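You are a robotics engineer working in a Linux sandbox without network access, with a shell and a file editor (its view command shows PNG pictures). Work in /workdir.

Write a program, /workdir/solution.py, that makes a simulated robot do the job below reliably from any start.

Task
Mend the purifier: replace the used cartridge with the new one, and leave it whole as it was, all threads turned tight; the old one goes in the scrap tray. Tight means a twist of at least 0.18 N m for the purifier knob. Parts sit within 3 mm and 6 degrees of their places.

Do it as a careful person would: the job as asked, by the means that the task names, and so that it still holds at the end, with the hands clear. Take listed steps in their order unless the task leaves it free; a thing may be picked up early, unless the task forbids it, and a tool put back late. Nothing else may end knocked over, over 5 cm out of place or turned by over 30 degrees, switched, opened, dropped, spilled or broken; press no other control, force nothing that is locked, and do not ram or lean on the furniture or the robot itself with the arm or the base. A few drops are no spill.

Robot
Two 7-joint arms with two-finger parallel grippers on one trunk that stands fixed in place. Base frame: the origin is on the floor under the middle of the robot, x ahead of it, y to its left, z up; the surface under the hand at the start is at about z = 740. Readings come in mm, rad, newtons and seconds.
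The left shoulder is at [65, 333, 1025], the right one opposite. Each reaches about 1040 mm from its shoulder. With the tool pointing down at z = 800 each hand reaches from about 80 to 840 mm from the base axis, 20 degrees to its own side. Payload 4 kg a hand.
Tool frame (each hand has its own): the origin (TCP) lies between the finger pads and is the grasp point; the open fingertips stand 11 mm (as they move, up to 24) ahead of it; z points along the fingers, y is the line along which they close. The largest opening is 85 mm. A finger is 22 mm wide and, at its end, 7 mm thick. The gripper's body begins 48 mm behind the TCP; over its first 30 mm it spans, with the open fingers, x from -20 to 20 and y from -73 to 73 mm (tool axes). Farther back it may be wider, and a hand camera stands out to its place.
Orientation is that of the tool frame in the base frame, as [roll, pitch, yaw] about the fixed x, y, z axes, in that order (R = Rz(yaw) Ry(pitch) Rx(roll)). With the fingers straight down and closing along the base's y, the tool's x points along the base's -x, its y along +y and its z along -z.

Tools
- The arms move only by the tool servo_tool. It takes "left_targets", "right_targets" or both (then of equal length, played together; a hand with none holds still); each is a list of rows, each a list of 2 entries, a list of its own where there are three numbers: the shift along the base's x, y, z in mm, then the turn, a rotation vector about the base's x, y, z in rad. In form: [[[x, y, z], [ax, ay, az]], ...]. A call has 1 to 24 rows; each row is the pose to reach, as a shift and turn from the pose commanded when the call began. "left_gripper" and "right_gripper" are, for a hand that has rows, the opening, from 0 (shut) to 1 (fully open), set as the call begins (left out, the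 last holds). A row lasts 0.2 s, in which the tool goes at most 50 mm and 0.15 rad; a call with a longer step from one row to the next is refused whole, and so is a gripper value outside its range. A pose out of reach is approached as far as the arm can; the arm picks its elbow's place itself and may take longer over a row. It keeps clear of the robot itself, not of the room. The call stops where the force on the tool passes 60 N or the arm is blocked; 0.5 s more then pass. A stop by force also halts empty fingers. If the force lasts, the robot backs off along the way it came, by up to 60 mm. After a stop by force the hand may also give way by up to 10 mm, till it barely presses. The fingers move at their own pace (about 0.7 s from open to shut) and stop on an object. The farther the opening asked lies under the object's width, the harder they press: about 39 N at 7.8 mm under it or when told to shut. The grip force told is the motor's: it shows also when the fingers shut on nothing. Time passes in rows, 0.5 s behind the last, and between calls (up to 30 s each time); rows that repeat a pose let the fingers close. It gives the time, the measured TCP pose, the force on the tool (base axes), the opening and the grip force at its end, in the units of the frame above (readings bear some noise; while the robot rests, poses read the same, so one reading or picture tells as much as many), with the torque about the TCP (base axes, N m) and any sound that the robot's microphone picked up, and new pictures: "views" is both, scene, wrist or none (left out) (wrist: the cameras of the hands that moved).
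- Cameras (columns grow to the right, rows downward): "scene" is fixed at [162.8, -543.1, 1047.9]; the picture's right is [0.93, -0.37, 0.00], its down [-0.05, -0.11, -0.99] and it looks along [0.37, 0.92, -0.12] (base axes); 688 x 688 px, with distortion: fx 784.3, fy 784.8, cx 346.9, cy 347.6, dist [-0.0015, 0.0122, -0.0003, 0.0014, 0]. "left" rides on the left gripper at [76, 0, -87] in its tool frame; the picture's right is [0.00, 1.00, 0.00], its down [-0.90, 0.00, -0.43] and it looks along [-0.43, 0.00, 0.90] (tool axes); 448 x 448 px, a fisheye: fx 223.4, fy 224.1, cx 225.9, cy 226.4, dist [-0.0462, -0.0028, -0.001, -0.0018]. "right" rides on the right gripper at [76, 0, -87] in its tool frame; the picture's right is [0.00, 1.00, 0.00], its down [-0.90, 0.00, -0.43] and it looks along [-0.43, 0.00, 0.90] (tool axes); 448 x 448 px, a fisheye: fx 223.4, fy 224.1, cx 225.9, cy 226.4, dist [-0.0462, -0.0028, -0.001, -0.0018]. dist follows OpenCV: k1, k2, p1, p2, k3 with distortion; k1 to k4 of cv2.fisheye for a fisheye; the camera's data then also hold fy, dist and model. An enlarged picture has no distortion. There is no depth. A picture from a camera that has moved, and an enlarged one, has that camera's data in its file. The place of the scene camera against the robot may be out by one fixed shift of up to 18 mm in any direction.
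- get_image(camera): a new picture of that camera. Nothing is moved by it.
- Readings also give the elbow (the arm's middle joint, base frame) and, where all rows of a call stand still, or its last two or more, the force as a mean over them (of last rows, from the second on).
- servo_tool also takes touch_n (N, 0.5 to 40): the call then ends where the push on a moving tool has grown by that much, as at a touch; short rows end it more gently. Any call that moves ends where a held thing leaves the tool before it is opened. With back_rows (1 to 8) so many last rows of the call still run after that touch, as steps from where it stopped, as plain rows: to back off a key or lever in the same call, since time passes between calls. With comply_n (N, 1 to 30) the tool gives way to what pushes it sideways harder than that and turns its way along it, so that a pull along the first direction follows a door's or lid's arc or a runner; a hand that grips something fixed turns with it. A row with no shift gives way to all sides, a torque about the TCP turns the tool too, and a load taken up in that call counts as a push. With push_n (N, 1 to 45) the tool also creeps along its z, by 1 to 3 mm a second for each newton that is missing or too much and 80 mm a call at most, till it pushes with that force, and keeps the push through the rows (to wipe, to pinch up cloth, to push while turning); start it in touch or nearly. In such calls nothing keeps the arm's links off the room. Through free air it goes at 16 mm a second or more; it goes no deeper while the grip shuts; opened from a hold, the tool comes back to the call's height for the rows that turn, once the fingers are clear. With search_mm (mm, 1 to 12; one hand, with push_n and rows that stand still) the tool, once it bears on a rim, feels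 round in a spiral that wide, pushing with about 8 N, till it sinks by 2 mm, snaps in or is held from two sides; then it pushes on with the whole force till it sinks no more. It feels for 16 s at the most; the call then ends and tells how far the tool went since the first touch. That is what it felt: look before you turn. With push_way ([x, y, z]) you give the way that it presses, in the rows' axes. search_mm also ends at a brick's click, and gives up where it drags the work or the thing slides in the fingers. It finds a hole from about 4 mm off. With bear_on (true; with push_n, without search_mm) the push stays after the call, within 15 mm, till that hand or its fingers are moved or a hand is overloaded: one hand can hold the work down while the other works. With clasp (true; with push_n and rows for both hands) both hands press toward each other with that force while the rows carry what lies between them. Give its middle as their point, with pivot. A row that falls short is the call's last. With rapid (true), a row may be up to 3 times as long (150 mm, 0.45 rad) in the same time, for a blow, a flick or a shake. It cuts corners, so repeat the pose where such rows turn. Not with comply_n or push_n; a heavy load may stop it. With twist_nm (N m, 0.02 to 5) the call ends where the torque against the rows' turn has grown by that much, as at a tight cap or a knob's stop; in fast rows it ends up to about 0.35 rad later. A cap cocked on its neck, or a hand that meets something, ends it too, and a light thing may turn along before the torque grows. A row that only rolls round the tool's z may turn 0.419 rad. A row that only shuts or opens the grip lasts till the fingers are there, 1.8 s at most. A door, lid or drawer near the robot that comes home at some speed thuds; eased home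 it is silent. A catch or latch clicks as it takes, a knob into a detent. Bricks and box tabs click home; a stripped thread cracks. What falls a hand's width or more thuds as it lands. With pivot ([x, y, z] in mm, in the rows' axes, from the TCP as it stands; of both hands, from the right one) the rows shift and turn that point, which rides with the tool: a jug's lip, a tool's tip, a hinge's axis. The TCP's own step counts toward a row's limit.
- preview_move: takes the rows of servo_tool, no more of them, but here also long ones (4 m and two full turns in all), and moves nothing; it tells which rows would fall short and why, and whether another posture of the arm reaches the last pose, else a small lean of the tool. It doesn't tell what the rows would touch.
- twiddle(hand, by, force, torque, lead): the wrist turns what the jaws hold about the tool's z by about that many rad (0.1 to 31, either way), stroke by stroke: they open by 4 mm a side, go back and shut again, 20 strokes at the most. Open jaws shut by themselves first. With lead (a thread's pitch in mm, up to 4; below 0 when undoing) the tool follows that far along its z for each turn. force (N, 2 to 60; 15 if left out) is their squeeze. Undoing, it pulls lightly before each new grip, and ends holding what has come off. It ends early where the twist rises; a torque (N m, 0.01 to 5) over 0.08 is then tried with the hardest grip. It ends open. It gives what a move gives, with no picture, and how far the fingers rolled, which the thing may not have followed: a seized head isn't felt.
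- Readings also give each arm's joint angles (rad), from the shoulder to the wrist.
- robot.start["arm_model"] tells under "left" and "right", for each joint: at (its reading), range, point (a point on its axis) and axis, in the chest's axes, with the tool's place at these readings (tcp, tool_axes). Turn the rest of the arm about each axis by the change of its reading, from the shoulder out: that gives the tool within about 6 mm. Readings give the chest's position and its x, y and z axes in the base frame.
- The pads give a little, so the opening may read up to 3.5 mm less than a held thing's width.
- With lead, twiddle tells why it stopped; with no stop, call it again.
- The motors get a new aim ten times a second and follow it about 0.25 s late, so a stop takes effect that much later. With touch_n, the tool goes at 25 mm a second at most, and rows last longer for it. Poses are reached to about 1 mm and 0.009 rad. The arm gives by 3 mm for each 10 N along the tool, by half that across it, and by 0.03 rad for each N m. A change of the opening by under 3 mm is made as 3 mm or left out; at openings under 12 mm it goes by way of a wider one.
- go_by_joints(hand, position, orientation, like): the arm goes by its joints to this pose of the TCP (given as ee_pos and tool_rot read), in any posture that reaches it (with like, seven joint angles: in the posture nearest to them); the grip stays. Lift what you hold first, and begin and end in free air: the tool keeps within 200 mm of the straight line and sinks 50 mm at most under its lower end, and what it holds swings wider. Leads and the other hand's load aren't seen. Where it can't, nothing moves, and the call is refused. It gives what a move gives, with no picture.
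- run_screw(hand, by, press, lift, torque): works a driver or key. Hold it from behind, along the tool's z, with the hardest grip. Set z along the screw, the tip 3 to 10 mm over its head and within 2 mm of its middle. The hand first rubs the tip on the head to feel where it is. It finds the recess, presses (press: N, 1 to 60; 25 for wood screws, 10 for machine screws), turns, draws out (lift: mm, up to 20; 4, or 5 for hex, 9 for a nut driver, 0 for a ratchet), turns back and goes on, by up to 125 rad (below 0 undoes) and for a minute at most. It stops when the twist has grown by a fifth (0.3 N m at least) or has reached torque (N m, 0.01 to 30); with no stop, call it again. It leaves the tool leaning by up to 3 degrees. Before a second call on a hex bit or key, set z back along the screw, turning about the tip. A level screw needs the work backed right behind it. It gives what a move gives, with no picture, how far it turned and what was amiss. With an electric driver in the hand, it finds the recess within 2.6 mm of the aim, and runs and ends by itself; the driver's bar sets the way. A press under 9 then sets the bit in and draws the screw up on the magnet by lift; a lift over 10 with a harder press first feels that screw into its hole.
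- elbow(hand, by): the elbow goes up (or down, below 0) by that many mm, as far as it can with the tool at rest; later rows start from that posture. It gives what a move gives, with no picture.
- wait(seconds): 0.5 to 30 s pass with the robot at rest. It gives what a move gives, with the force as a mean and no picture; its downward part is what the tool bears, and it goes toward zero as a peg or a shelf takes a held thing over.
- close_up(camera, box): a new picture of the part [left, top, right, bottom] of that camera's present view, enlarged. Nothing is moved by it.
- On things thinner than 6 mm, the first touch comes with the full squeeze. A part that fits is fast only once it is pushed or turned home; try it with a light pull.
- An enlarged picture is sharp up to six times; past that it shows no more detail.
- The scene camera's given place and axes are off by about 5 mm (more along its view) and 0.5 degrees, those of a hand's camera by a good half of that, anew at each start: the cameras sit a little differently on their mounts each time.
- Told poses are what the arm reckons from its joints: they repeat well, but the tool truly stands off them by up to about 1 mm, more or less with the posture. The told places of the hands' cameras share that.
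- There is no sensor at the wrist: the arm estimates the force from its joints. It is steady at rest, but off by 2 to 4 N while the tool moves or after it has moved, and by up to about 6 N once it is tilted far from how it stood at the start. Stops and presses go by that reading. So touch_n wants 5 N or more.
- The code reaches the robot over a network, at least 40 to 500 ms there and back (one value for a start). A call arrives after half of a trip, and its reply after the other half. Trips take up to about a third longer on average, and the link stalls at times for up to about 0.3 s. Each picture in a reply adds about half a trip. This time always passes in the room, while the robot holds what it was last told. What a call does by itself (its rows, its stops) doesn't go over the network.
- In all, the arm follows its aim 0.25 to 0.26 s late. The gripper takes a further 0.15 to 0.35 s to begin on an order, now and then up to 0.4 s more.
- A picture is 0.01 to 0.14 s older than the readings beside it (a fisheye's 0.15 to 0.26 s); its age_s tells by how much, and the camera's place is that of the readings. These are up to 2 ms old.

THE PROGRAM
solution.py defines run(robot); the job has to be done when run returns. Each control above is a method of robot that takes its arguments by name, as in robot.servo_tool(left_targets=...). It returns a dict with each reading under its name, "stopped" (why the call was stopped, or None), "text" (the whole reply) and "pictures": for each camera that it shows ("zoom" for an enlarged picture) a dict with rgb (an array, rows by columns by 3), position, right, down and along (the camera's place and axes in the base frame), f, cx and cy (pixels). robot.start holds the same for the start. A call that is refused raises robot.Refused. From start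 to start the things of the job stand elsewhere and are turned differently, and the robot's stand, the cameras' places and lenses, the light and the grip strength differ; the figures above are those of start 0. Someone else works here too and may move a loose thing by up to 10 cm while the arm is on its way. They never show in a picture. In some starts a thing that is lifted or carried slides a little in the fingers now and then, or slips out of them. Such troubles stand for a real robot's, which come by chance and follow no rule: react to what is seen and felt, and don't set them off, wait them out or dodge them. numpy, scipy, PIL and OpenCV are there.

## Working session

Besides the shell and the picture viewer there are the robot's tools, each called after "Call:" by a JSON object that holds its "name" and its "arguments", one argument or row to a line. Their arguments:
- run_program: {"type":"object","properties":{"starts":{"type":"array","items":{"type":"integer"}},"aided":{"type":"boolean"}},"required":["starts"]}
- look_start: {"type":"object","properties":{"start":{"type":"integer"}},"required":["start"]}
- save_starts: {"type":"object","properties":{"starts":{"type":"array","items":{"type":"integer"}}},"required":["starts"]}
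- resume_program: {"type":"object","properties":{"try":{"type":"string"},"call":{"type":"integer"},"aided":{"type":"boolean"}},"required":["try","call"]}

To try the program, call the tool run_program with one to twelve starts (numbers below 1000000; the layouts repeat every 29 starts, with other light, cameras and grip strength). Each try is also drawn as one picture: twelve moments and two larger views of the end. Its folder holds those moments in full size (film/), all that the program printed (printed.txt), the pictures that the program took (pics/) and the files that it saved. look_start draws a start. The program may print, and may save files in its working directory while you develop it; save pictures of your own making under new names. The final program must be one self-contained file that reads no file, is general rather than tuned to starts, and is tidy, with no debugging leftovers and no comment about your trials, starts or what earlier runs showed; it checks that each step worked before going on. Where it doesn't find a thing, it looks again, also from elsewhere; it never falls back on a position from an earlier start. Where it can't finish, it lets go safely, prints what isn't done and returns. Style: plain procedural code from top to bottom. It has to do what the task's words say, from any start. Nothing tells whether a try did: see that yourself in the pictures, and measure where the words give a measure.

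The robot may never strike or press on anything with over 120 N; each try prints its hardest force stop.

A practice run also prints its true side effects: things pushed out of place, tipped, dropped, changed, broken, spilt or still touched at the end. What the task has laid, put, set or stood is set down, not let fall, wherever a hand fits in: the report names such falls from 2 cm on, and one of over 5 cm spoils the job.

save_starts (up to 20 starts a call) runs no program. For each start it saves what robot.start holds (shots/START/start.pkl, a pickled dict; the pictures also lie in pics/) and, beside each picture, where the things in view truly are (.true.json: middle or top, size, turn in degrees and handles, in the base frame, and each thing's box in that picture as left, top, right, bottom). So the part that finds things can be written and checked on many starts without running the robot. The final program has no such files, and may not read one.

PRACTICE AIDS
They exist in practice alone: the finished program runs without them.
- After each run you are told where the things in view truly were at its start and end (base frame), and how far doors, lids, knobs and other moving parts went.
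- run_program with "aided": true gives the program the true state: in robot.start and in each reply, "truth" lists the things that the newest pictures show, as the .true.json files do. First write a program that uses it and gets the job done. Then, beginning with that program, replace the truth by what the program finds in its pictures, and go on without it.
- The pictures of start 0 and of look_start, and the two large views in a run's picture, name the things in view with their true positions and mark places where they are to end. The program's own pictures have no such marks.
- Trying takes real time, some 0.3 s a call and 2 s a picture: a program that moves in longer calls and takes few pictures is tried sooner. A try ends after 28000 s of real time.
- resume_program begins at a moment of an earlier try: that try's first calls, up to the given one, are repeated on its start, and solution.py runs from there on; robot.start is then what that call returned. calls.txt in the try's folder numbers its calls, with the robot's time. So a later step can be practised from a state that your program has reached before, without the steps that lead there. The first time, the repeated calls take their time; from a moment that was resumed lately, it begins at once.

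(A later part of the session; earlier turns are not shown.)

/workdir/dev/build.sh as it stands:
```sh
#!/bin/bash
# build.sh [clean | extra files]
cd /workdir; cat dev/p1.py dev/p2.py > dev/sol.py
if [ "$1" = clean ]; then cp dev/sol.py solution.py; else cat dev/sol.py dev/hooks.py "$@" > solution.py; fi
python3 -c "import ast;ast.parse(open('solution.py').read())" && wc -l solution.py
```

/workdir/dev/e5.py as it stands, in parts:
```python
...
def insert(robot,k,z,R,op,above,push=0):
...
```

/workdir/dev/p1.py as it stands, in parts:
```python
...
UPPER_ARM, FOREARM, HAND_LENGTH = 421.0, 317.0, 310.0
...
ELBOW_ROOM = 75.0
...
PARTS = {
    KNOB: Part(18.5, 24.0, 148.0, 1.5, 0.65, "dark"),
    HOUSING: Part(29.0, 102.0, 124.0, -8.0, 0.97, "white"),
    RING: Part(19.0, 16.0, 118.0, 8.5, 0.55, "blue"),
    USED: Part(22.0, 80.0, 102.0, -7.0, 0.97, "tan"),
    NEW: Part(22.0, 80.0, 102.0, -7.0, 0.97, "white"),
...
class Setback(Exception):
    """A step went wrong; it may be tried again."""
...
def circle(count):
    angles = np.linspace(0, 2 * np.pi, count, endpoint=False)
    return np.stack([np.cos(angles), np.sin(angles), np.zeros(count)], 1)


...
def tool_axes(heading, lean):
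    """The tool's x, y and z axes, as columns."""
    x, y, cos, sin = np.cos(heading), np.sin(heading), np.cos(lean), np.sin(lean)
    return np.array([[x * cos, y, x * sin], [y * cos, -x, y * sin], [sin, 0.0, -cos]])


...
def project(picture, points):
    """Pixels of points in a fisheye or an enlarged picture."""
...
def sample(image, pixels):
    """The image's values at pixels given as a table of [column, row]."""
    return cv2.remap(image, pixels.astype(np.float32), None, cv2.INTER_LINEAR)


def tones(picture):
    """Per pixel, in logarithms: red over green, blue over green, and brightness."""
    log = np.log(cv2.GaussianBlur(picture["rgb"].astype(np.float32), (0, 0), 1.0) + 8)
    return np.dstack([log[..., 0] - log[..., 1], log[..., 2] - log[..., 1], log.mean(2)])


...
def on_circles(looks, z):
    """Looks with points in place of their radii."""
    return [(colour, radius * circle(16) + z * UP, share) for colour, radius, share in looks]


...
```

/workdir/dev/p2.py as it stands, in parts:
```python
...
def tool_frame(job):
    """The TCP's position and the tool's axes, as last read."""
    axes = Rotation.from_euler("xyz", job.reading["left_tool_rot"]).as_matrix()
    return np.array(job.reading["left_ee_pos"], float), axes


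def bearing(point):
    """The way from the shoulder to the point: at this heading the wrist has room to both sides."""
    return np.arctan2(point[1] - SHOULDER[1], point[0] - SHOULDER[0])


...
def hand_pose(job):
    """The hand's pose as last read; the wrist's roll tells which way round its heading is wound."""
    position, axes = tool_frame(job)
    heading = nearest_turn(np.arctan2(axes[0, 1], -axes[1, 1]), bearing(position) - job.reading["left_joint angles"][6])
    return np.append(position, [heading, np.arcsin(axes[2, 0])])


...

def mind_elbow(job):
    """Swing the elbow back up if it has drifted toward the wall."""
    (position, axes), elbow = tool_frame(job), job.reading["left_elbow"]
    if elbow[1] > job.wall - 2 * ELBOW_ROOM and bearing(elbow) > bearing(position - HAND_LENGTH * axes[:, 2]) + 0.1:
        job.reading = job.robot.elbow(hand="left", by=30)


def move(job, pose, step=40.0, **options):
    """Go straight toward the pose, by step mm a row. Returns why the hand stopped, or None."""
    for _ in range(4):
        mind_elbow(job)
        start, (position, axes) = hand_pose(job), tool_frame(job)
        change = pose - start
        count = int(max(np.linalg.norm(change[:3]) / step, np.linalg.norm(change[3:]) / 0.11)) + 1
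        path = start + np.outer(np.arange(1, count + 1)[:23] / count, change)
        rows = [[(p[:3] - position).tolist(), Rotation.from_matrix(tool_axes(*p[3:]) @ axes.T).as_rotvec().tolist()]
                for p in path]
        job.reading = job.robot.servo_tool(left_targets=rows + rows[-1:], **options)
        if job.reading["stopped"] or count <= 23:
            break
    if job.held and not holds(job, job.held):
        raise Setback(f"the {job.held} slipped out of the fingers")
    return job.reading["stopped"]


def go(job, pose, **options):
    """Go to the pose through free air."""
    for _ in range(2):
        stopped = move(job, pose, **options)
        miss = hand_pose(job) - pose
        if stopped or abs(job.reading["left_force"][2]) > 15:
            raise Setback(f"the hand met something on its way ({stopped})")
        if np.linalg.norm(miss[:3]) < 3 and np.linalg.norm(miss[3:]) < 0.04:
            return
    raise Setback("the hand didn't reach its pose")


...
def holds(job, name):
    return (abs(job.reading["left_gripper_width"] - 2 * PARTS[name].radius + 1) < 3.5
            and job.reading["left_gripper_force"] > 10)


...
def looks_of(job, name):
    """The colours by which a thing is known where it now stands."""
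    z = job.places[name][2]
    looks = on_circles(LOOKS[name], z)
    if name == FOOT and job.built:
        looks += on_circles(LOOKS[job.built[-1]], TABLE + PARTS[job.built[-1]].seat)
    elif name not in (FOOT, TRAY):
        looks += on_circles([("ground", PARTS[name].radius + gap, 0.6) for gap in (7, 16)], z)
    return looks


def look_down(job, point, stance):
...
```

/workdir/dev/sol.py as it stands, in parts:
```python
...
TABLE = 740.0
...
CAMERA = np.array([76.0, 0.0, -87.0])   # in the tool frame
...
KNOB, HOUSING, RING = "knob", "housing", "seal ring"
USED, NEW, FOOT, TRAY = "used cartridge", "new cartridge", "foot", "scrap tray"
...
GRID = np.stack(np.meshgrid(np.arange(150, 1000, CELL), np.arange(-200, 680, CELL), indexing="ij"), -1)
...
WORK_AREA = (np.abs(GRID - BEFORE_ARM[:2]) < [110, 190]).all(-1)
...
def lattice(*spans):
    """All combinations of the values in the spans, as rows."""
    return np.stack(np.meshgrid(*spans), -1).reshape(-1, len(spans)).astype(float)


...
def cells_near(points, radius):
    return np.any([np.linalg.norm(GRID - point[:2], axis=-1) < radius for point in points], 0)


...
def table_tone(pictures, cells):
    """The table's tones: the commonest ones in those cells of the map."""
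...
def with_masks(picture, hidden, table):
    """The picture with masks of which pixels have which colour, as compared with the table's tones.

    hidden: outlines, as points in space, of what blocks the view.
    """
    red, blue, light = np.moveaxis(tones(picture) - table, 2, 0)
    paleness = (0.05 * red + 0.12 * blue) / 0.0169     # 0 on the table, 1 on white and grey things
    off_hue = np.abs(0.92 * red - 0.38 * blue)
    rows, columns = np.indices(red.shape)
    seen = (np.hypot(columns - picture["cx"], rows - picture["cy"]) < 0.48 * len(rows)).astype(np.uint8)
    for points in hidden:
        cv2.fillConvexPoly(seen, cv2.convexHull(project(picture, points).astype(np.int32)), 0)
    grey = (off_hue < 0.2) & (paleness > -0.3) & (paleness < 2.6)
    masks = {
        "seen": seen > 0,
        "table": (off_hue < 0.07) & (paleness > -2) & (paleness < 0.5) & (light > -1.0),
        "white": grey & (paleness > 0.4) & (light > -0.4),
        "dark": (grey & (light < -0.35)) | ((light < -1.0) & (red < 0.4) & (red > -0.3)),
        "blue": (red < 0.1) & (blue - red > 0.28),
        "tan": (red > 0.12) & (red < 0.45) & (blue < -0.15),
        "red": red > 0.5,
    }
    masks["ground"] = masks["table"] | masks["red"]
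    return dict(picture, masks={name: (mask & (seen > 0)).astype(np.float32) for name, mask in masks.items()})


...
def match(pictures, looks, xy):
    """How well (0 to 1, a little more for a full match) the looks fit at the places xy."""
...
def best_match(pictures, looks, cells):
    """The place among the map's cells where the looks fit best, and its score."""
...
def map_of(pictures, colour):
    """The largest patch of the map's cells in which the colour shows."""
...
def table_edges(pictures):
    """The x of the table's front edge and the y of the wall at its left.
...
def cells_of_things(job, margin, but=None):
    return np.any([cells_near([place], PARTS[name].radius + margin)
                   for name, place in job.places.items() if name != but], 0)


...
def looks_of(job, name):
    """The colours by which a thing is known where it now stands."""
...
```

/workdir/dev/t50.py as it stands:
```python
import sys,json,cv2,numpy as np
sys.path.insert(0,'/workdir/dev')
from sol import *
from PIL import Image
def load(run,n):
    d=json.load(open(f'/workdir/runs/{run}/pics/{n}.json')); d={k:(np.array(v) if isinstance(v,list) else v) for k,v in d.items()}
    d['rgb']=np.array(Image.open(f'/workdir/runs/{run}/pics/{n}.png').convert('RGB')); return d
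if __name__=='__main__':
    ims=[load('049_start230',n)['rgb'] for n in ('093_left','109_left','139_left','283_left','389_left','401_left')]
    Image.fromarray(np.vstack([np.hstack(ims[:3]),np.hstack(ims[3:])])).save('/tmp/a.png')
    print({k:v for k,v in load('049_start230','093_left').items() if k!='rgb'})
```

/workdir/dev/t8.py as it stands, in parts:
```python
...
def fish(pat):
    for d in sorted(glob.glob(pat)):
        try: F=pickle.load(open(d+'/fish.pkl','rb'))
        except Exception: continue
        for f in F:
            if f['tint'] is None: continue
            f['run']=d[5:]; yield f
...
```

View /tmp/a.png

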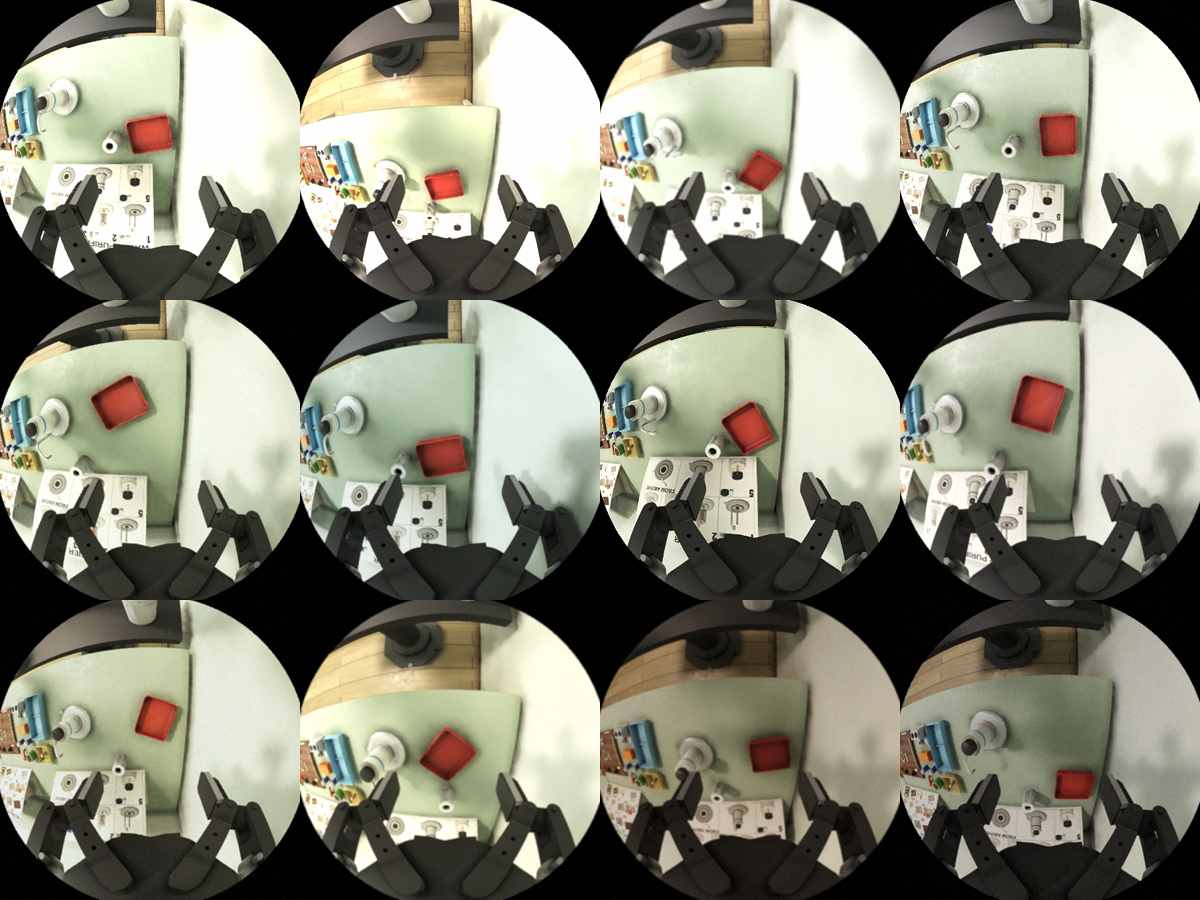

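```bash
cd /workdir; cat > dev/t53.py <<'E'
from t50 import *
np.set_printoptions(precision=2,suppress=True)
R='049_start230'
S=[load(R,n+'_left') for n in ('006','008','011','013')]
def hid(p):
    ax=np.stack([p['down']*-0.9+p['along']*-0.43,p['right'],p['down']*-0.43+p['along']*0.9],1)
    pos=p['position']-ax@CAMERA
    return [pos+lattice([-20, 14], np.linspace(-75, 75, 7), [-80, -30, 24])@ax.T]
tone=table_tone(S,WORK_AREA); P=[with_masks(p,hid(p),tone) for p in S]
front,wall=table_edges(P); print(tone,front,wall)
free=map_of(P,'table')&(GRID[...,0]>=front)&(GRID[...,1]<=wall)
places={FOOT:np.array([644,200,762.]),TRAY:np.array([686,413,770.]),HOUSING:np.array([525,282,842.]),KNOB:np.array([502,185,764.]),USED:np.array([687,414,824.])}
ims=[]
def show(p):
    m=p['masks']; o=np.zeros(m['seen'].shape+(3,),np.uint8)
    for k,c in dict(table=(0,140,0),white=(255,255,255),dark=(70,70,70),blue=(0,0,255),tan=(220,180,0),red=(255,0,0)).items(): o[m[k]>0]=c
    o[(m['table']>0)&(m['white']>0)]=(150,255,150)
    return o
for n,name,built in (('093',HOUSING,[]),('139',FOOT,[USED]),('389',USED,[])):
    job=SimpleNamespace(places=places,built=built,free=free)
    p=load(R,n+'_left'); point=places[name]
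    bare = job.free & ~cells_of_things(job, 10); distance = np.linalg.norm(GRID - point[:2], axis=-1)
    near = bare & (distance <= np.sort(distance[bare])[:2000].max())
    t=table_tone([p],near); q=with_masks(p,hid(p),t); ims.append(show(q))
    print(n,name,t,[(l[0],'%.2f'%match([q],[l],point[None])[0]) for l in looks_of(job,name)], best_match([q],looks_of(job,name),cells_near([point],40)))
ims+= [P[0]['rgb'],show(P[0]),cv2.resize((free[::-1,::-1,None]*np.uint8([255,255,255])),(448,448))]
Image.fromarray(np.vstack([np.hstack(ims[:3]),np.hstack(ims[3:])])).save('/tmp/a.png')
E
cd dev; python3 t53.py
```

```text
[-0.   -0.12  5.53] 396.0 601.0
093 housing [-0.   -0.04  5.56] [('white', '0.00'), ('white', '0.00'), ('ground', '1.05'), ('ground', '1.05')] (array([486., 274.]), np.float64(0.0))
139 foot [-0.02 -0.2   5.46] [('not table', '1.05'), ('not table', '1.05'), ('white', '1.05'), ('table', '1.04'), ('tan', '0.41'), ('tan', '0.21'), ('not tan', '1.05')] (array([648.  , 198.03]), np.float64(0.19162778244292297))
389 used cartridge [-0.   -0.15  5.52] [('tan', '0.19'), ('tan', '0.41'), ('not tan', '1.05'), ('ground', '1.05'), ('ground', '1.05')] (array([686.44, 418.43]), np.float64(0.24484205437167492))
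```

View /tmp/a.png

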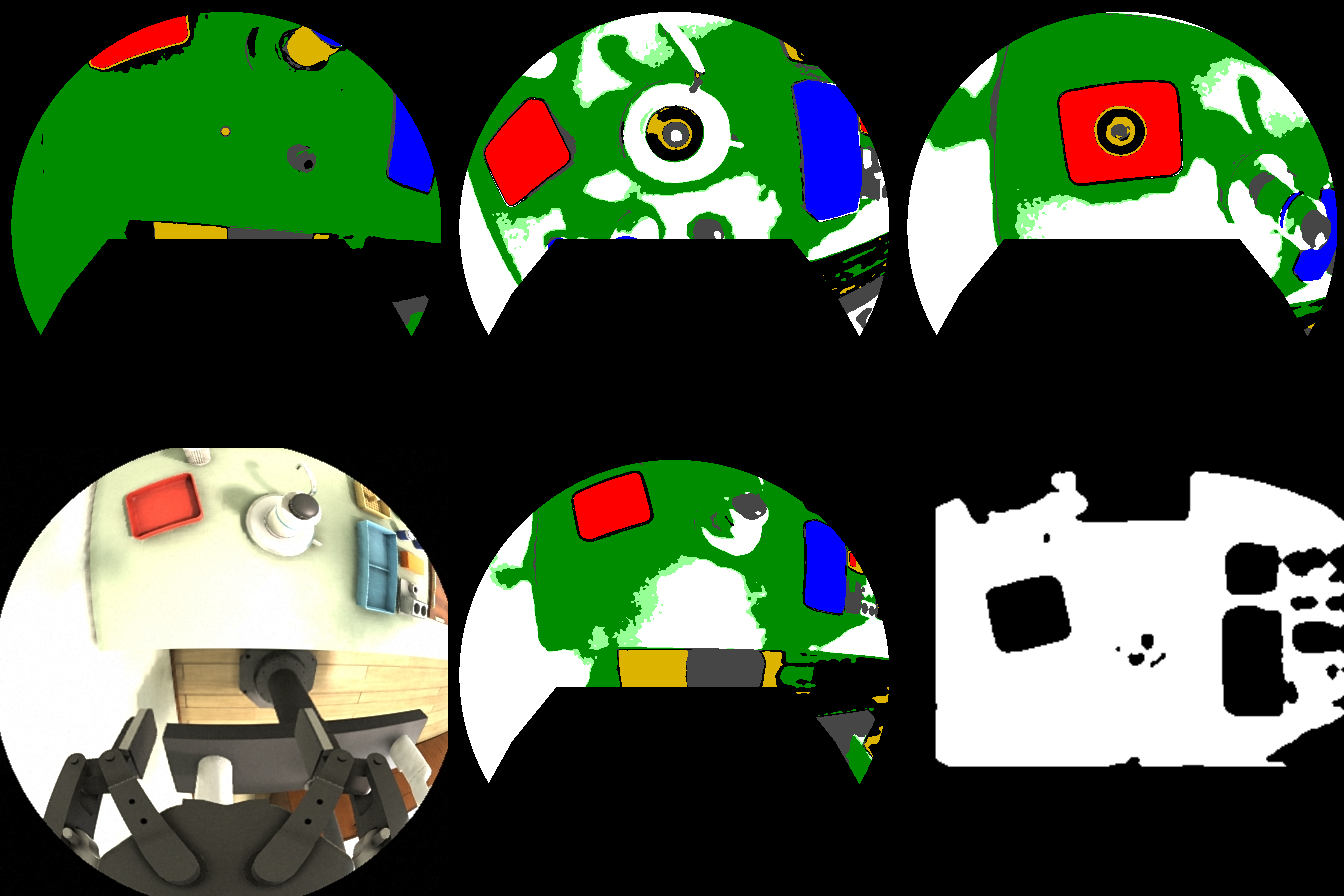

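```bash
cd /workdir; python3 - <<'E'
import glob,json,os,numpy as np
np.set_printoptions(precision=2,suppress=True)
for f in sorted(glob.glob('/workdir/runs/049_start215/pics/*.json'))[14:75]:
    d=json.load(open(f))
    print(os.path.basename(f)[:-5].replace('_left','').replace('_zoom','z'), *np.round(d['position']).astype(int), end=' | ')
E
```

```text
032z 587 173 1012 | 035z 585 172 1072 | 039 570 98 1012 | 040z 570 98 1012 | 044z 561 19 976 | 059 462 182 1012 | 061z 537 184 1012 | 071 462 181 1012 | 072z 462 181 1012 | 074 567 95 1010 | 075z 567 95 1010 | 079z 635 64 943 | 083 712 385 1077 | 085z 788 392 1077 | 095 711 386 1012 | 096z 711 386 1011 | 099 567 96 1012 | 100z 567 96 1012 | 103z 638 71 953 | 107 700 190 1011 | 109z 739 126 1012 | 119 699 190 1012 | 120z 699 190 1012 | 123 567 96 1011 | 124z 567 96 1011 | 127z 635 63 922 | 131 579 287 1056 | 133z 653 275 1055 | 143 577 284 1012 | 144z 577 284 1012 | 146 577 282 1011 | 149 718 284 1012 | 150z 718 284 1012 | 153z 770 226 900 | 157 566 95 1057 | 158z 566 95 1057 | 160z 636 63 1055 | 172 566 96 1011 | 173z 567 96 1010 | 175 700 187 1012 | 176z 700 187 1012 | 181z 740 124 851 | 185 566 96 1012 | 186z 566 96 1012 | 188z 639 69 1012 | 199 567 96 1011 | 200z 567 96 1011 | 202 713 386 1011 | 203z 713 386 1012 | 206z 787 392 921 | 211 492 251 1147 | 213 651 249 1146 | 215 651 80 1148 | 218 492 81 1146 | 220 728 292 1022 | 221z 728 292 1022 | 223 728 295 1022 | 224z 728 295 1022 | 227z 790 292 931 | 233 486 375 1147 | 235 646 375 1146 | 
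```

View /workdir/runs/049_start215/film.png

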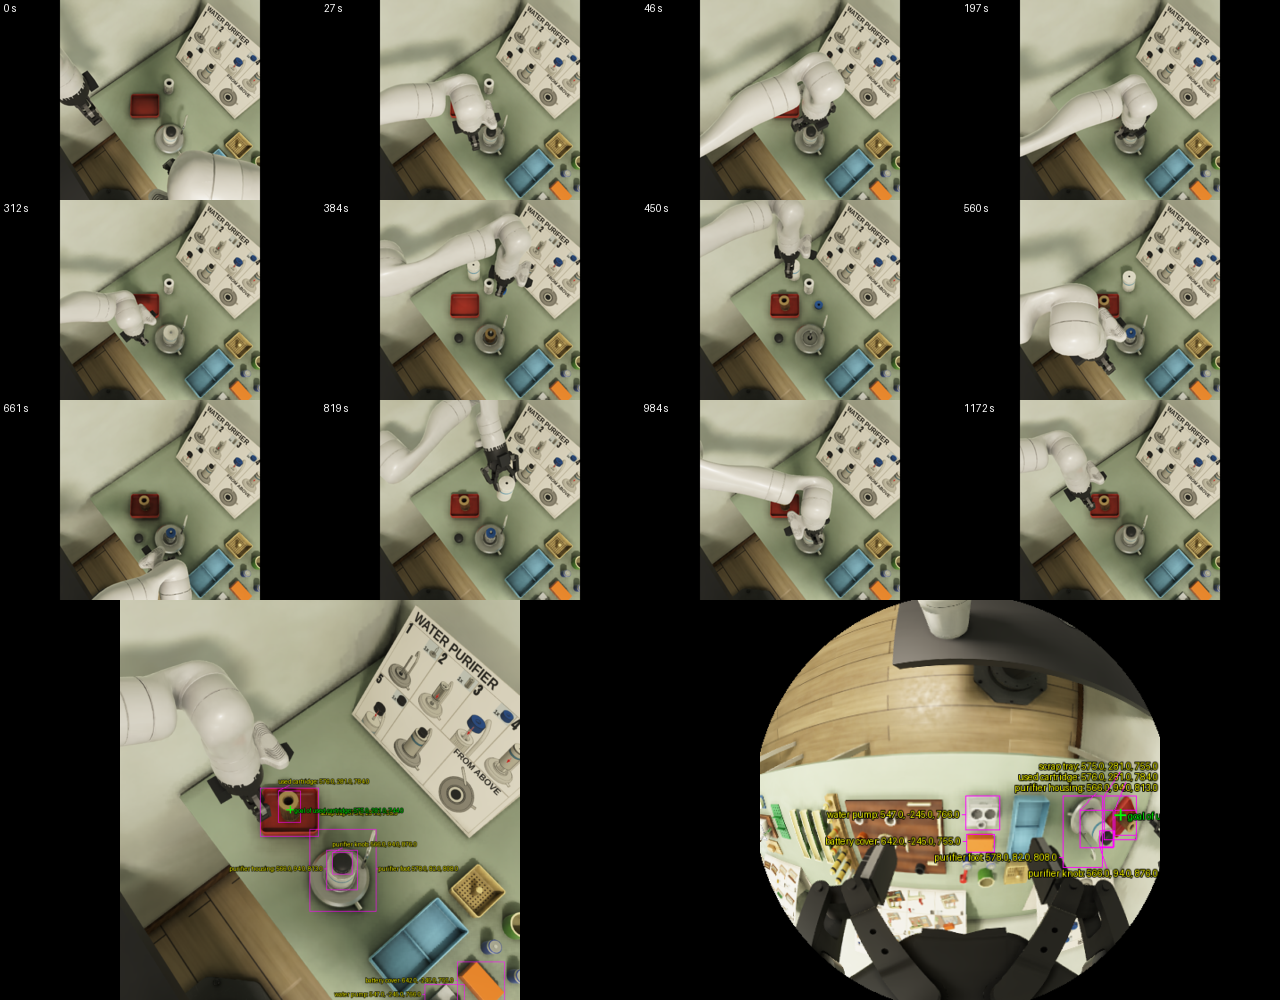

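```bash
cd /workdir; for r in runs/049_* runs/045_*; do echo -n "$(basename $r):$(grep -c elbow $r/calls.txt) "; done; echo; python3 - <<'E'
import glob,re,numpy as np
for f in sorted(glob.glob('/workdir/runs/04[4-8]*/log.txt')):
    t=open(f).read(); w=re.search(r'wall ([0-9.]+)',t)
    if not w: continue
    w=float(w.group(1)); el=np.array([[float(x) for x in m.split(',')] for m in re.findall(r'el \[([^\]]*)\]',t)])
    print(f.split('/')[-2][:3]+f.split('/')[-2][9:], int(w-el[:,1].max()), t.count('elbow 0'), end=' | ')
E
```

```text
049_start215:1 049_start216:2 049_start217:0 049_start218:2 049_start219:27 049_start220:0 049_start228:0 049_start229:0 049_start230:0 049_start231:0 049_start239:0 049_start240:0 045_start203:0 045_start204:0 045_start205:0 045_start206:2 045_start207:0 045_start208:0 045_start209:0 045_start210:0 045_start211:0 045_start212:0 045_start213:2 045_start214:0 
044101 189 0 | 044102 124 2 | 044103 152 0 | 044104 155 0 | 044105 180 0 | 044106 64 2 | 044107 155 0 | 044108 200 0 | 044109 151 0 | 044110 128 3 | 044111 74 0 | 044112 177 0 | 046210 278 0 | 046211 147 0 | 047211 113 2 | 048211 54 6 | 
```

```bash
cd /workdir; python3 - <<'E'
import glob,re,numpy as np
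for run in ('044_start106','044_start111','048_start211','044_start102'):
    L=open(f'/workdir/runs/{run}/log.txt').read().split('\n'); w=float(re.search(r'wall ([0-9.]+)','\n'.join(L)).group(1))
    L=[l for l in L if ' el [' in l]; y=np.array([float(re.search(r'el \[([^\]]*)\]',l).group(1).split(',')[1]) for l in L]); i=y.argmax()
    print(run,w)
    for l in L[max(i-3,0):i+3]: print('   ',re.sub(r" F \[.*w [0-9.]+ [0-9.]+",'',l)[:190])
E
```

```text
044_start106 489.25
      1    2.2     servo 0  [477.4, 339.7, 1080.9] [3.141, 0.003, -3.14] j7 2.883 el [175.0, 425.1, 1418.1] 
      2   11.5     go_by 0 {'position': [460, 280, 1080], 'orientation': [3.141592653589793, 0, 0], 'like': [0.15, 0.2, 0.0, 1.5, 0.0, 1.45, 0.15]} [460.1, 280.3, 1079.9] [-3.14, 0.003, -0.004] 
      3   12.5     servo 2  [460.0, 280.2, 1079.9] [3.141, -0.005, 0.004] j7 -0.089 el [149.0, 313.1, 1436.0] 
044_start111 490.0
      1    3.0     servo 0  [439.1, 321.7, 1112.7] [3.14, 0.004, -3.14] j7 2.854 el [138.9, 416.0, 1429.0] 
      2   12.2     go_by 0 {'position': [460, 280, 1080], 'orientation': [3.141592653589793, 0, 0], 'like': [0.15, 0.2, 0.0, 1.5, 0.0, 1.45, 0.15]} [459.8, 280.1, 1079.8] [-3.14, 0.003, 0.002] j
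      3   13.2     servo 2  [459.9, 279.9, 1079.9] [-3.14, 0.003, 0.002] j7 -0.082 el [150.9, 311.1, 1435.0] 
048_start211 484.0
    119  635.5     servo 2  [742.8, 323.0, 970.2] [-3.14, 0.175, 1.824] j7 -1.709 el [418.9, 340.2, 1245.2] 
    120  640.4     servo 24  [735.5, 321.4, 969.2] [3.131, 0.135, 1.127] j7 -1.15 el [453.9, 357.8, 1171.0] ['left hand out of reach, approached as far as the arm can: row 7 (row 7: joint 4 at i
    121  642.1     servo 24  [731.0, 321.4, 969.5] [3.133, 0.12, 0.963] j7 -0.997 el [453.0, 356.0, 1172.9] ['left hand out of reach, approached as far as the arm can: row 2 (row 2: joint 4 at i
    122  650.0     servo 24  [714.0, 316.2, 968.9] [3.142, 0.007, -1.499] j7 1.107 el [441.0, 429.9, 1173.0] 
    123  651.6     elbow 0 {'by': 30} [713.8, 315.4, 969.5] [-3.141, 0.007, -1.497] j7 1.138 el [429.9, 424.1, 1202.9] 
    124  653.0     servo 3  [713.9, 315.9, 969.9] [-3.141, 0.001, -1.607] j7 1.251 el [429.9, 424.9, 1202.1] 
044_start102 490.0
    215  558.8     servo 3 {'touch_n': 7.0} [424.8, 98.8, 900.3] [-3.136, -0.005, -0.58] j7 0.087 el [207.0, 221.1, 1404.1] 
    216  560.4     servo 10 {'touch_n': 7.0} [424.8, 99.0, 897.0] [3.138, -0.005, -0.58] j7 0.098 el [210.1, 220.9, 1403.0] ['stopped in row 4 (left hand): TOUCH']
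    217  561.9     servo 8 {'touch_n': 7.0} [424.8, 99.0, 897.0] [3.138, -0.003, -0.58] j7 0.098 el [210.1, 220.9, 1403.0] ['stopped in row 4 (left hand): TOUCH']
    218  613.2     twidd 0 {'by': 12.566370614359172, 'force': 20, 'torque': 0.08, 'lead': 1.25} [424.5, 99.3, 895.3] [-3.133, 0.003, 2.56] j7 2.52 el [328.9, 365.9, 1345.9] ['fingers rolled: 12
    219  614.7     elbow 0 {'by': 30} [424.6, 99.0, 895.0] [-3.133, 0.003, 2.56] j7 2.67 el [299.0, 337.1, 1371.0] 
    220  615.8     servo 2  [425.2, 99.9, 894.1] [3.141, 0.004, 2.56] j7 2.662 el [299.0, 335.0, 1370.9] 
```

```bash
cd /workdir; cp dev/p1.py dev/p1.bak049; cp dev/p2.py dev/p2.bak049; python3 - <<'E'
p=open('/workdir/dev/p2.py').read()
old=p[p.index('def mind_elbow(job):'):p.index('def go(job, pose')]
new='''def mind_elbow(job):
    """Swing the elbow back up if it has drifted toward the wall. Returns the room that it has to spare."""
    (position, axes), elbow = tool_frame(job), job.reading["left_elbow"]
    if elbow[1] > job.wall - 2 * ELBOW_ROOM and bearing(elbow) > bearing(position - HAND_LENGTH * axes[:, 2]) + 0.1:
        job.reading = job.robot.elbow(hand="left", by=80)
    return job.wall - ELBOW_ROOM - job.reading["left_elbow"][1]


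def move(job, pose, step=40.0, **options):
    """Go straight toward the pose, by step mm a row. Returns why the hand stopped, or None.

    The elbow drifts as the hand moves, so a call goes no farther than its room allows.
    """
    for _ in range(8):
        room = mind_elbow(job)
        start, (position, axes) = hand_pose(job), tool_frame(job)
        change = pose - start
        count = int(max(np.linalg.norm(change[:3]) / step, np.linalg.norm(change[3:]) / 0.11)) + 1
        drift = np.maximum(change[1:3], 0) @ [0.5, abs(start[4])] + np.abs(change[3:]) @ [35, 140]
        most = int(np.clip(count * room / (drift + 1), 3, 23))
        path = start + np.outer(np.arange(1, count + 1)[:most] / count, change)
        rows = [[(p[:3] - position).tolist(), Rotation.from_matrix(tool_axes(*p[3:]) @ axes.T).as_rotvec().tolist()]
                for p in path]
        job.reading = job.robot.servo_tool(left_targets=rows + rows[-1:], **options)
        if job.reading["stopped"] or count <= most:
            break
    if job.held and not holds(job, job.held):
        raise Setback(f"the {job.held} slipped out of the fingers")
    return job.reading["stopped"]


'''
p=p.replace(old,new)
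old='''        looks += on_circles([("ground", PARTS[name].radius + gap, 0.6) for gap in (7, 16)], z)
    return looks'''
new='''        looks += on_circles([("ground", PARTS[name].radius + gap, 0.6) for gap in (7, 16)], z)
    if name == HOUSING:         # only its hole tells it from glare
        looks += on_circles([("not white", 2.5, 0.4)], z)
    return looks'''
assert old in p; p=p.replace(old,new)
open('/workdir/dev/p2.py','w').write(p)
E
sed -n 40,80p dev/t34.py; cat > dev/t54.py <<'E'
from t50 import *
for n,z,xy in (('139',842,(644,200)),('389',824,(687,414)),('401',824,(687,414))):
    p=load('049_start230',n+'_left'); t=tones(p)
    print(n,[np.percentile(sample(t,project(p,(np.array([*xy,z])+r*circle(16))[None]))[0],[10,50,90],axis=0).T.round(2).tolist() for r in (17,)])
E
cd dev; python3 t54.py
```

```text
                if top!=(f['built'][-1] if f['built'] else None): continue
            if np.linalg.norm(c-pl[:2])>20: continue
            for vn in V:
                j=SimpleNamespace(places=f['places'],built=f['built'])
                if vn=='old': pic=[dict(p,masks=old.colour_masks(p,tint if f['tint'] is None else f['tint'],o))]
                else:
                    bare=free&~cells_of_things(j,10); d=np.linalg.norm(GRID-pl[:2],axis=-1)
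                    pic=[with_masks(p,o,table_tone([p],bare&(d<=np.sort(d[bare])[:vn].max())))]
                xy,s=best_match(pic,looks_of(j,n),cells_near([pl],40))
                st=match(pic,looks_of(j,n),c[None])[0]
                out.append((run,f['n'],n,top,vn,s,st,np.linalg.norm(xy-c)))
    return run,S,out
if __name__=='__main__':
    runs=sorted(os.path.dirname(p) for p in glob.glob('runs/*/fish.pkl'))
    cv2.setNumThreads(1)
    with Pool(2) as P: A=[r for r in P.map(one,runs,1) if r]
    pickle.dump(A,open('dev/t34.pkl','wb')); R=[x for r in A for x in r[2]]
    np.set_printoptions(precision=2,suppress=True,linewidth=200)
    for key in sorted({(r[2],str(r[3])) for r in R}):
        print(key)
        for vn in V:
            a=np.array([r[5:8] for r in R if (r[2],str(r[3]))==key and r[4]==vn])
            print('   %-8s'%vn,len(a),'best',np.sort(a[:,0])[:3],'true',np.sort(a[:,1])[:4],'off',np.sort(a[:,2])[::-1][:4].round())
    for n in (FOOT,NEW,TRAY):
        for vn in ('old','new'):
            a=np.array([S[vn][n] for _,S,_ in A if n in S[vn] and S['old'][n][0]>0.45]); print(' survey',vn,n,len(a),'low',np.sort(a[:,0])[:5],'false',np.sort(a[:,1])[::-1][:4],'gap',np.sort(a[:,0]-a[:,1])[:4],'err',np.sort(a[:,2])[::-1][:3])
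    for k in ('front','wall','free'):
        d=sorted(int(S['new'][k]-S['old'][k]) for _,S,_ in A); print(k,d[:4],d[len(d)//2],d[-4:])
139 [[[0.04, 0.06, 0.09], [-0.47, -0.44, -0.39], [5.33, 5.37, 5.39]]]
389 [[[0.07, 0.08, 0.13], [-0.48, -0.46, -0.44], [5.32, 5.36, 5.37]]]
401 [[[0.07, 0.1, 0.14], [-0.48, -0.46, -0.43], [5.31, 5.35, 5.37]]]
```

```bash
cd /workdir; python3 - <<'E'
p=open('/workdir/dev/p1.py').read()
old='''    masks = {
        "seen": seen > 0,'''
new='''    glare = cv2.GaussianBlur(picture["rgb"], (0, 0), 1.0).min(2) > 245
    masks = {
        "seen": seen > 0,'''
assert old in p; p=p.replace(old,new)
old='"white": grey & (paleness > 0.4) & (light > -0.4),'
new='"white": (grey & (paleness > 0.4) & (light > -0.4)) | glare,'
assert old in p; p=p.replace(old,new)
old='"tan": (red > 0.12) & (red < 0.45) & (blue < -0.15),'
new='"tan": (red > 0.03) & (red < 0.45) & (blue < -0.15) & (red - 0.4 * blue > 0.14),'
assert old in p; p=p.replace(old,new)
open('/workdir/dev/p1.py','w').write(p)
E
dev/build.sh; cd dev; python3 t53.py; cd ..; cat > dev/t55.py <<'E'
import sys,pickle,glob,os; sys.path.insert(0,'dev')
import sol as new, sol049 as old
from sol import *
from multiprocessing import Pool
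TN={KNOB: 'purifier knob', HOUSING: 'purifier housing', RING: 'seal ring', USED: 'used cartridge', NEW: 'new cartridge', FOOT: 'purifier foot', TRAY: 'scrap tray'}
V=dict(old=old,new=new)
def one(run):
    F=pickle.load(open(run+'/fish.pkl','rb'))
    if len(F)<6 or 'places' not in F[0] or abs(F[0]['tcp'][0][2]-1060)>3 or not F[5]['truth']: return None
    shots=[f['shot'] for f in F[:4]]
    tone=table_tone([p for p,_ in shots],WORK_AREA); pics=[with_masks(*s,tone) for s in shots]
    try: front,wall=table_edges(pics)
    except Setback: return None
    table=(GRID[...,0]>=front)&(GRID[...,1]<=wall); free=map_of(pics,'table')&table
    out=[]; i=0
    while i<len(F):
        f=F[i]
        if all(abs(g['tcp'][0][2]-1060)<3 for g in F[i:i+4]) and i+4<=len(F):
            shots=[g['shot'] for g in F[i:i+4]]; T={}
            for g in F[max(i-1,0):i+5]: T.update(g['truth'])
            for g in F[i:i+4]: T.update(g['truth'])
            tone=table_tone([p for p,_ in shots],WORK_AREA); i+=4
            for vn,m in V.items():
                pics=[m.with_masks(*s,tone) for s in shots]
                for n in (HOUSING,USED,NEW):
                    t=T.get(TN[n]); ok=t is not None and t['tilt']<5 and t['foot_top_z'][0]<750 and n!=f['held']
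                    j=SimpleNamespace(places={n:np.array([0,0,t['foot_top_z'][1] if ok else TABLE+PARTS[n].height])},built=[])
                    c=np.array(t['centre'][:2]) if t else np.zeros(2)
                    if ok:
                        xy,s=best_match(pics,m.looks_of(j,n),cells_near([c],130)); out.append((run,f['n'],'survey '+n,None,vn,s,s,np.linalg.norm(xy-c)))
                    xy,s=best_match(pics,m.looks_of(j,n),table&ndimage.binary_closing(free,iterations=15)&~cells_near([c],70)); out.append((run,f['n'],'false '+n,None,vn,-s,-s,0))
            continue
        i+=1; p,o=f['shot']
        if run in('runs/040_start85',): continue
        for n,pl in f['places'].items():
            if np.linalg.norm(p['position'][:2]-pl[:2])>6 or n==f['held']: continue
            t=f['truth'].get(TN[n])
            if t is None or t['tilt']>5 or n not in (FOOT,TRAY) and t['foot_top_z'][0]>750: continue
            c=np.array(t['centre'][:2]); top=None
            if n==FOOT:
                a=np.radians(t['yaw']+122); c=c+np.array([[np.cos(a),-np.sin(a)],[np.sin(a),np.cos(a)]])@[-9,15]
                on=[k for k in (USED,NEW,RING,HOUSING,KNOB) if TN[k] in f['truth'] and np.linalg.norm(f['truth'][TN[k]]['centre'][:2]-c)<5 and abs(f['truth'][TN[k]]['foot_top_z'][1]-TABLE-PARTS[k].seat)<9]
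                top=on[-1] if on else None
                if top!=(f['built'][-1] if f['built'] else None): continue
            if np.linalg.norm(c-pl[:2])>20: continue
            for vn,m in V.items():
                j=SimpleNamespace(places=f['places'],built=f['built'])
                bare=free&~cells_of_things(j,10); d=np.linalg.norm(GRID-pl[:2],axis=-1)
                pic=[m.with_masks(p,o,table_tone([p],bare&(d<=np.sort(d[bare])[:2000].max())))]
                xy,s=best_match(pic,m.looks_of(j,n),cells_near([pl],40))
                out.append((run,f['n'],n,top,vn,s,match(pic,m.looks_of(j,n),c[None])[0],np.linalg.norm(xy-c)))
    return out
if __name__=='__main__':
    runs=sorted(os.path.dirname(p) for p in glob.glob(sys.argv[1]+'/fish.pkl'))
    cv2.setNumThreads(1)
    with Pool(2) as P: R=[x for r in P.map(one,runs,1) if r for x in r]
    pickle.dump(R,open('dev/t55.pkl','wb'))
    np.set_printoptions(precision=2,suppress=True,linewidth=200)
    for key in sorted({(r[2],str(r[3])) for r in R}):
        for vn in V:
            a=np.array([r[5:8] for r in R if (r[2],str(r[3]))==key and r[4]==vn])
            print('%-34s'%' '.join(key),vn,len(a),'best',np.sort(a[:,0])[:4],'true',np.sort(a[:,1])[:3],'off',np.sort(a[:,2])[::-1][:3].round())
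E
time python3 dev/t55.py 'runs/*'
```

```text
1306 solution.py
[-0.   -0.12  5.53] 396.0 601.0
093 housing [-0.   -0.04  5.56] [('white', '1.05'), ('white', '1.05'), ('ground', '1.05'), ('ground', '1.05'), ('not white', '1.02')] (array([521.92, 282.78]), np.float64(1.0500000037252903))
139 foot [-0.02 -0.2   5.46] [('not table', '1.05'), ('not table', '1.05'), ('white', '1.05'), ('table', '1.04'), ('tan', '1.05'), ('tan', '0.79'), ('not tan', '1.05')] (array([642.06, 201.49]), np.float64(1.0431488111615181))
389 used cartridge [-0.   -0.15  5.52] [('tan', '1.05'), ('tan', '1.03'), ('not tan', '1.05'), ('ground', '1.05'), ('ground', '1.05')] (array([684.26, 413.69]), np.float64(1.0500000037252903))
false housing None                 old 241 best [-1.04 -1.04 -1.04 -1.04] true [-1.04 -1.04 -1.04] off [0. 0. 0.]
false housing None                 new 241 best [-1.04 -1.02 -1.01 -1.01] true [-1.04 -1.02 -1.01] off [0. 0. 0.]
false new cartridge None           old 241 best [-0.9  -0.89 -0.86 -0.78] true [-0.9  -0.89 -0.86] off [0. 0. 0.]
false new cartridge None           new 241 best [-0.9  -0.89 -0.86 -0.78] true [-0.9  -0.89 -0.86] off [0. 0. 0.]
false used cartridge None          old 241 best [-0.91 -0.87 -0.86 -0.85] true [-0.91 -0.87 -0.86] off [0. 0. 0.]
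false used cartridge None          new 241 best [-0.91 -0.87 -0.86 -0.85] true [-0.91 -0.87 -0.86] off [0. 0. 0.]
foot None                          old 53 best [1.03 1.04 1.04 1.05] true [1.02 1.02 1.03] off [10.  8.  6.]
foot None                          new 53 best [1.03 1.04 1.04 1.05] true [1.02 1.02 1.03] off [10.  8.  6.]
foot housing                       old 150 best [1.04 1.04 1.05 1.05] true [1.04 1.04 1.04] off [6. 4. 4.]
foot housing                       new 150 best [1.04 1.04 1.05 1.05] true [1.04 1.04 1.04] off [6. 4. 4.]
foot knob                          old 212 best [1.03 1.03 1.03 1.03] true [0.86 0.87 0.92] off [5. 5. 5.]
foot knob                          new 212 best [1.03 1.03 1.03 1.03] true [0.86 0.87 0.92] off [5. 5. 5.]
foot new cartridge                 old 92 best [1.04 1.04 1.04 1.05] true [1.03 1.04 1.04] off [2. 2. 2.]
foot new cartridge                 new 92 best [1.04 1.04 1.04 1.05] true [1.03 1.04 1.04] off [2. 2. 2.]
foot seal ring                     old 141 best [1.04 1.04 1.04 1.04] true [1.04 1.04 1.04] off [3. 3. 3.]
foot seal ring                     new 141 best [1.04 1.04 1.04 1.04] true [1.04 1.04 1.04] off [3. 3. 3.]
foot used cartridge                old 53 best [1.04 1.04 1.04 1.04] true [1.03 1.04 1.04] off [3. 2. 2.]
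foot used cartridge                new 53 best [1.04 1.04 1.04 1.04] true [1.03 1.04 1.04] off [3. 2. 2.]
housing None                       old 98 best [1.05 1.05 1.05 1.05] true [1.03 1.04 1.04] off [2. 2. 2.]
housing None                       new 98 best [1.04 1.04 1.04 1.04] true [1.03 1.03 1.03] off [2. 2. 2.]
knob None                          old 112 best [1.03 1.04 1.05 1.05] true [1.03 1.03 1.04] off [5. 3. 3.]
knob None                          new 112 best [1.03 1.04 1.05 1.05] true [1.03 1.03 1.04] off [5. 3. 3.]
new cartridge None                 old 64 best [1.04 1.04 1.04 1.04] true [1.03 1.04 1.04] off [2. 2. 2.]
new cartridge None                 new 64 best [1.04 1.04 1.04 1.04] true [1.03 1.04 1.04] off [2. 2. 2.]
scrap tray None                    old 209 best [1.02 1.02 1.03 1.05] true [0.94 1.01 1.02] off [4. 4. 4.]
scrap tray None                    new 209 best [1.02 1.02 1.03 1.05] true [0.94 1.01 1.02] off [4. 4. 4.]
seal ring None                     old 110 best [1.04 1.04 1.04 1.05] true [1.02 1.03 1.04] off [3. 3. 3.]
seal ring None                     new 110 best [1.04 1.04 1.04 1.05] true [1.02 1.03 1.04] off [3. 3. 3.]
survey housing None                old 126 best [0.85 0.85 0.86 0.87] true [0.85 0.85 0.86] off [44. 43. 43.]
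survey housing None                new 126 best [0.54 0.55 0.56 0.56] true [0.54 0.55 0.56] off [137. 129. 126.]
survey new cartridge None          old 152 best [0.9  0.93 1.   1.01] true [0.9  0.93 1.  ] off [8. 8. 7.]
survey new cartridge None          new 152 best [0.9  0.93 1.   1.01] true [0.9  0.93 1.  ] off [8. 8. 7.]
survey used cartridge None         old 144 best [0.88 0.98 0.99 1.  ] true [0.88 0.98 0.99] off [16.  9.  5.]
survey used cartridge None         new 144 best [0.88 0.98 0.99 1.  ] true [0.88 0.98 0.99] off [16.  9.  5.]
used cartridge None                old 160 best [1.05 1.05 1.05 1.05] true [1.05 1.05 1.05] off [2. 2. 2.]
used cartridge None                new 160 best [1.05 1.05 1.05 1.05] true [1.05 1.05 1.05] off [2. 2. 2.]
real	3m14.618s
user	6m17.545s
sys	0m2.696s
```

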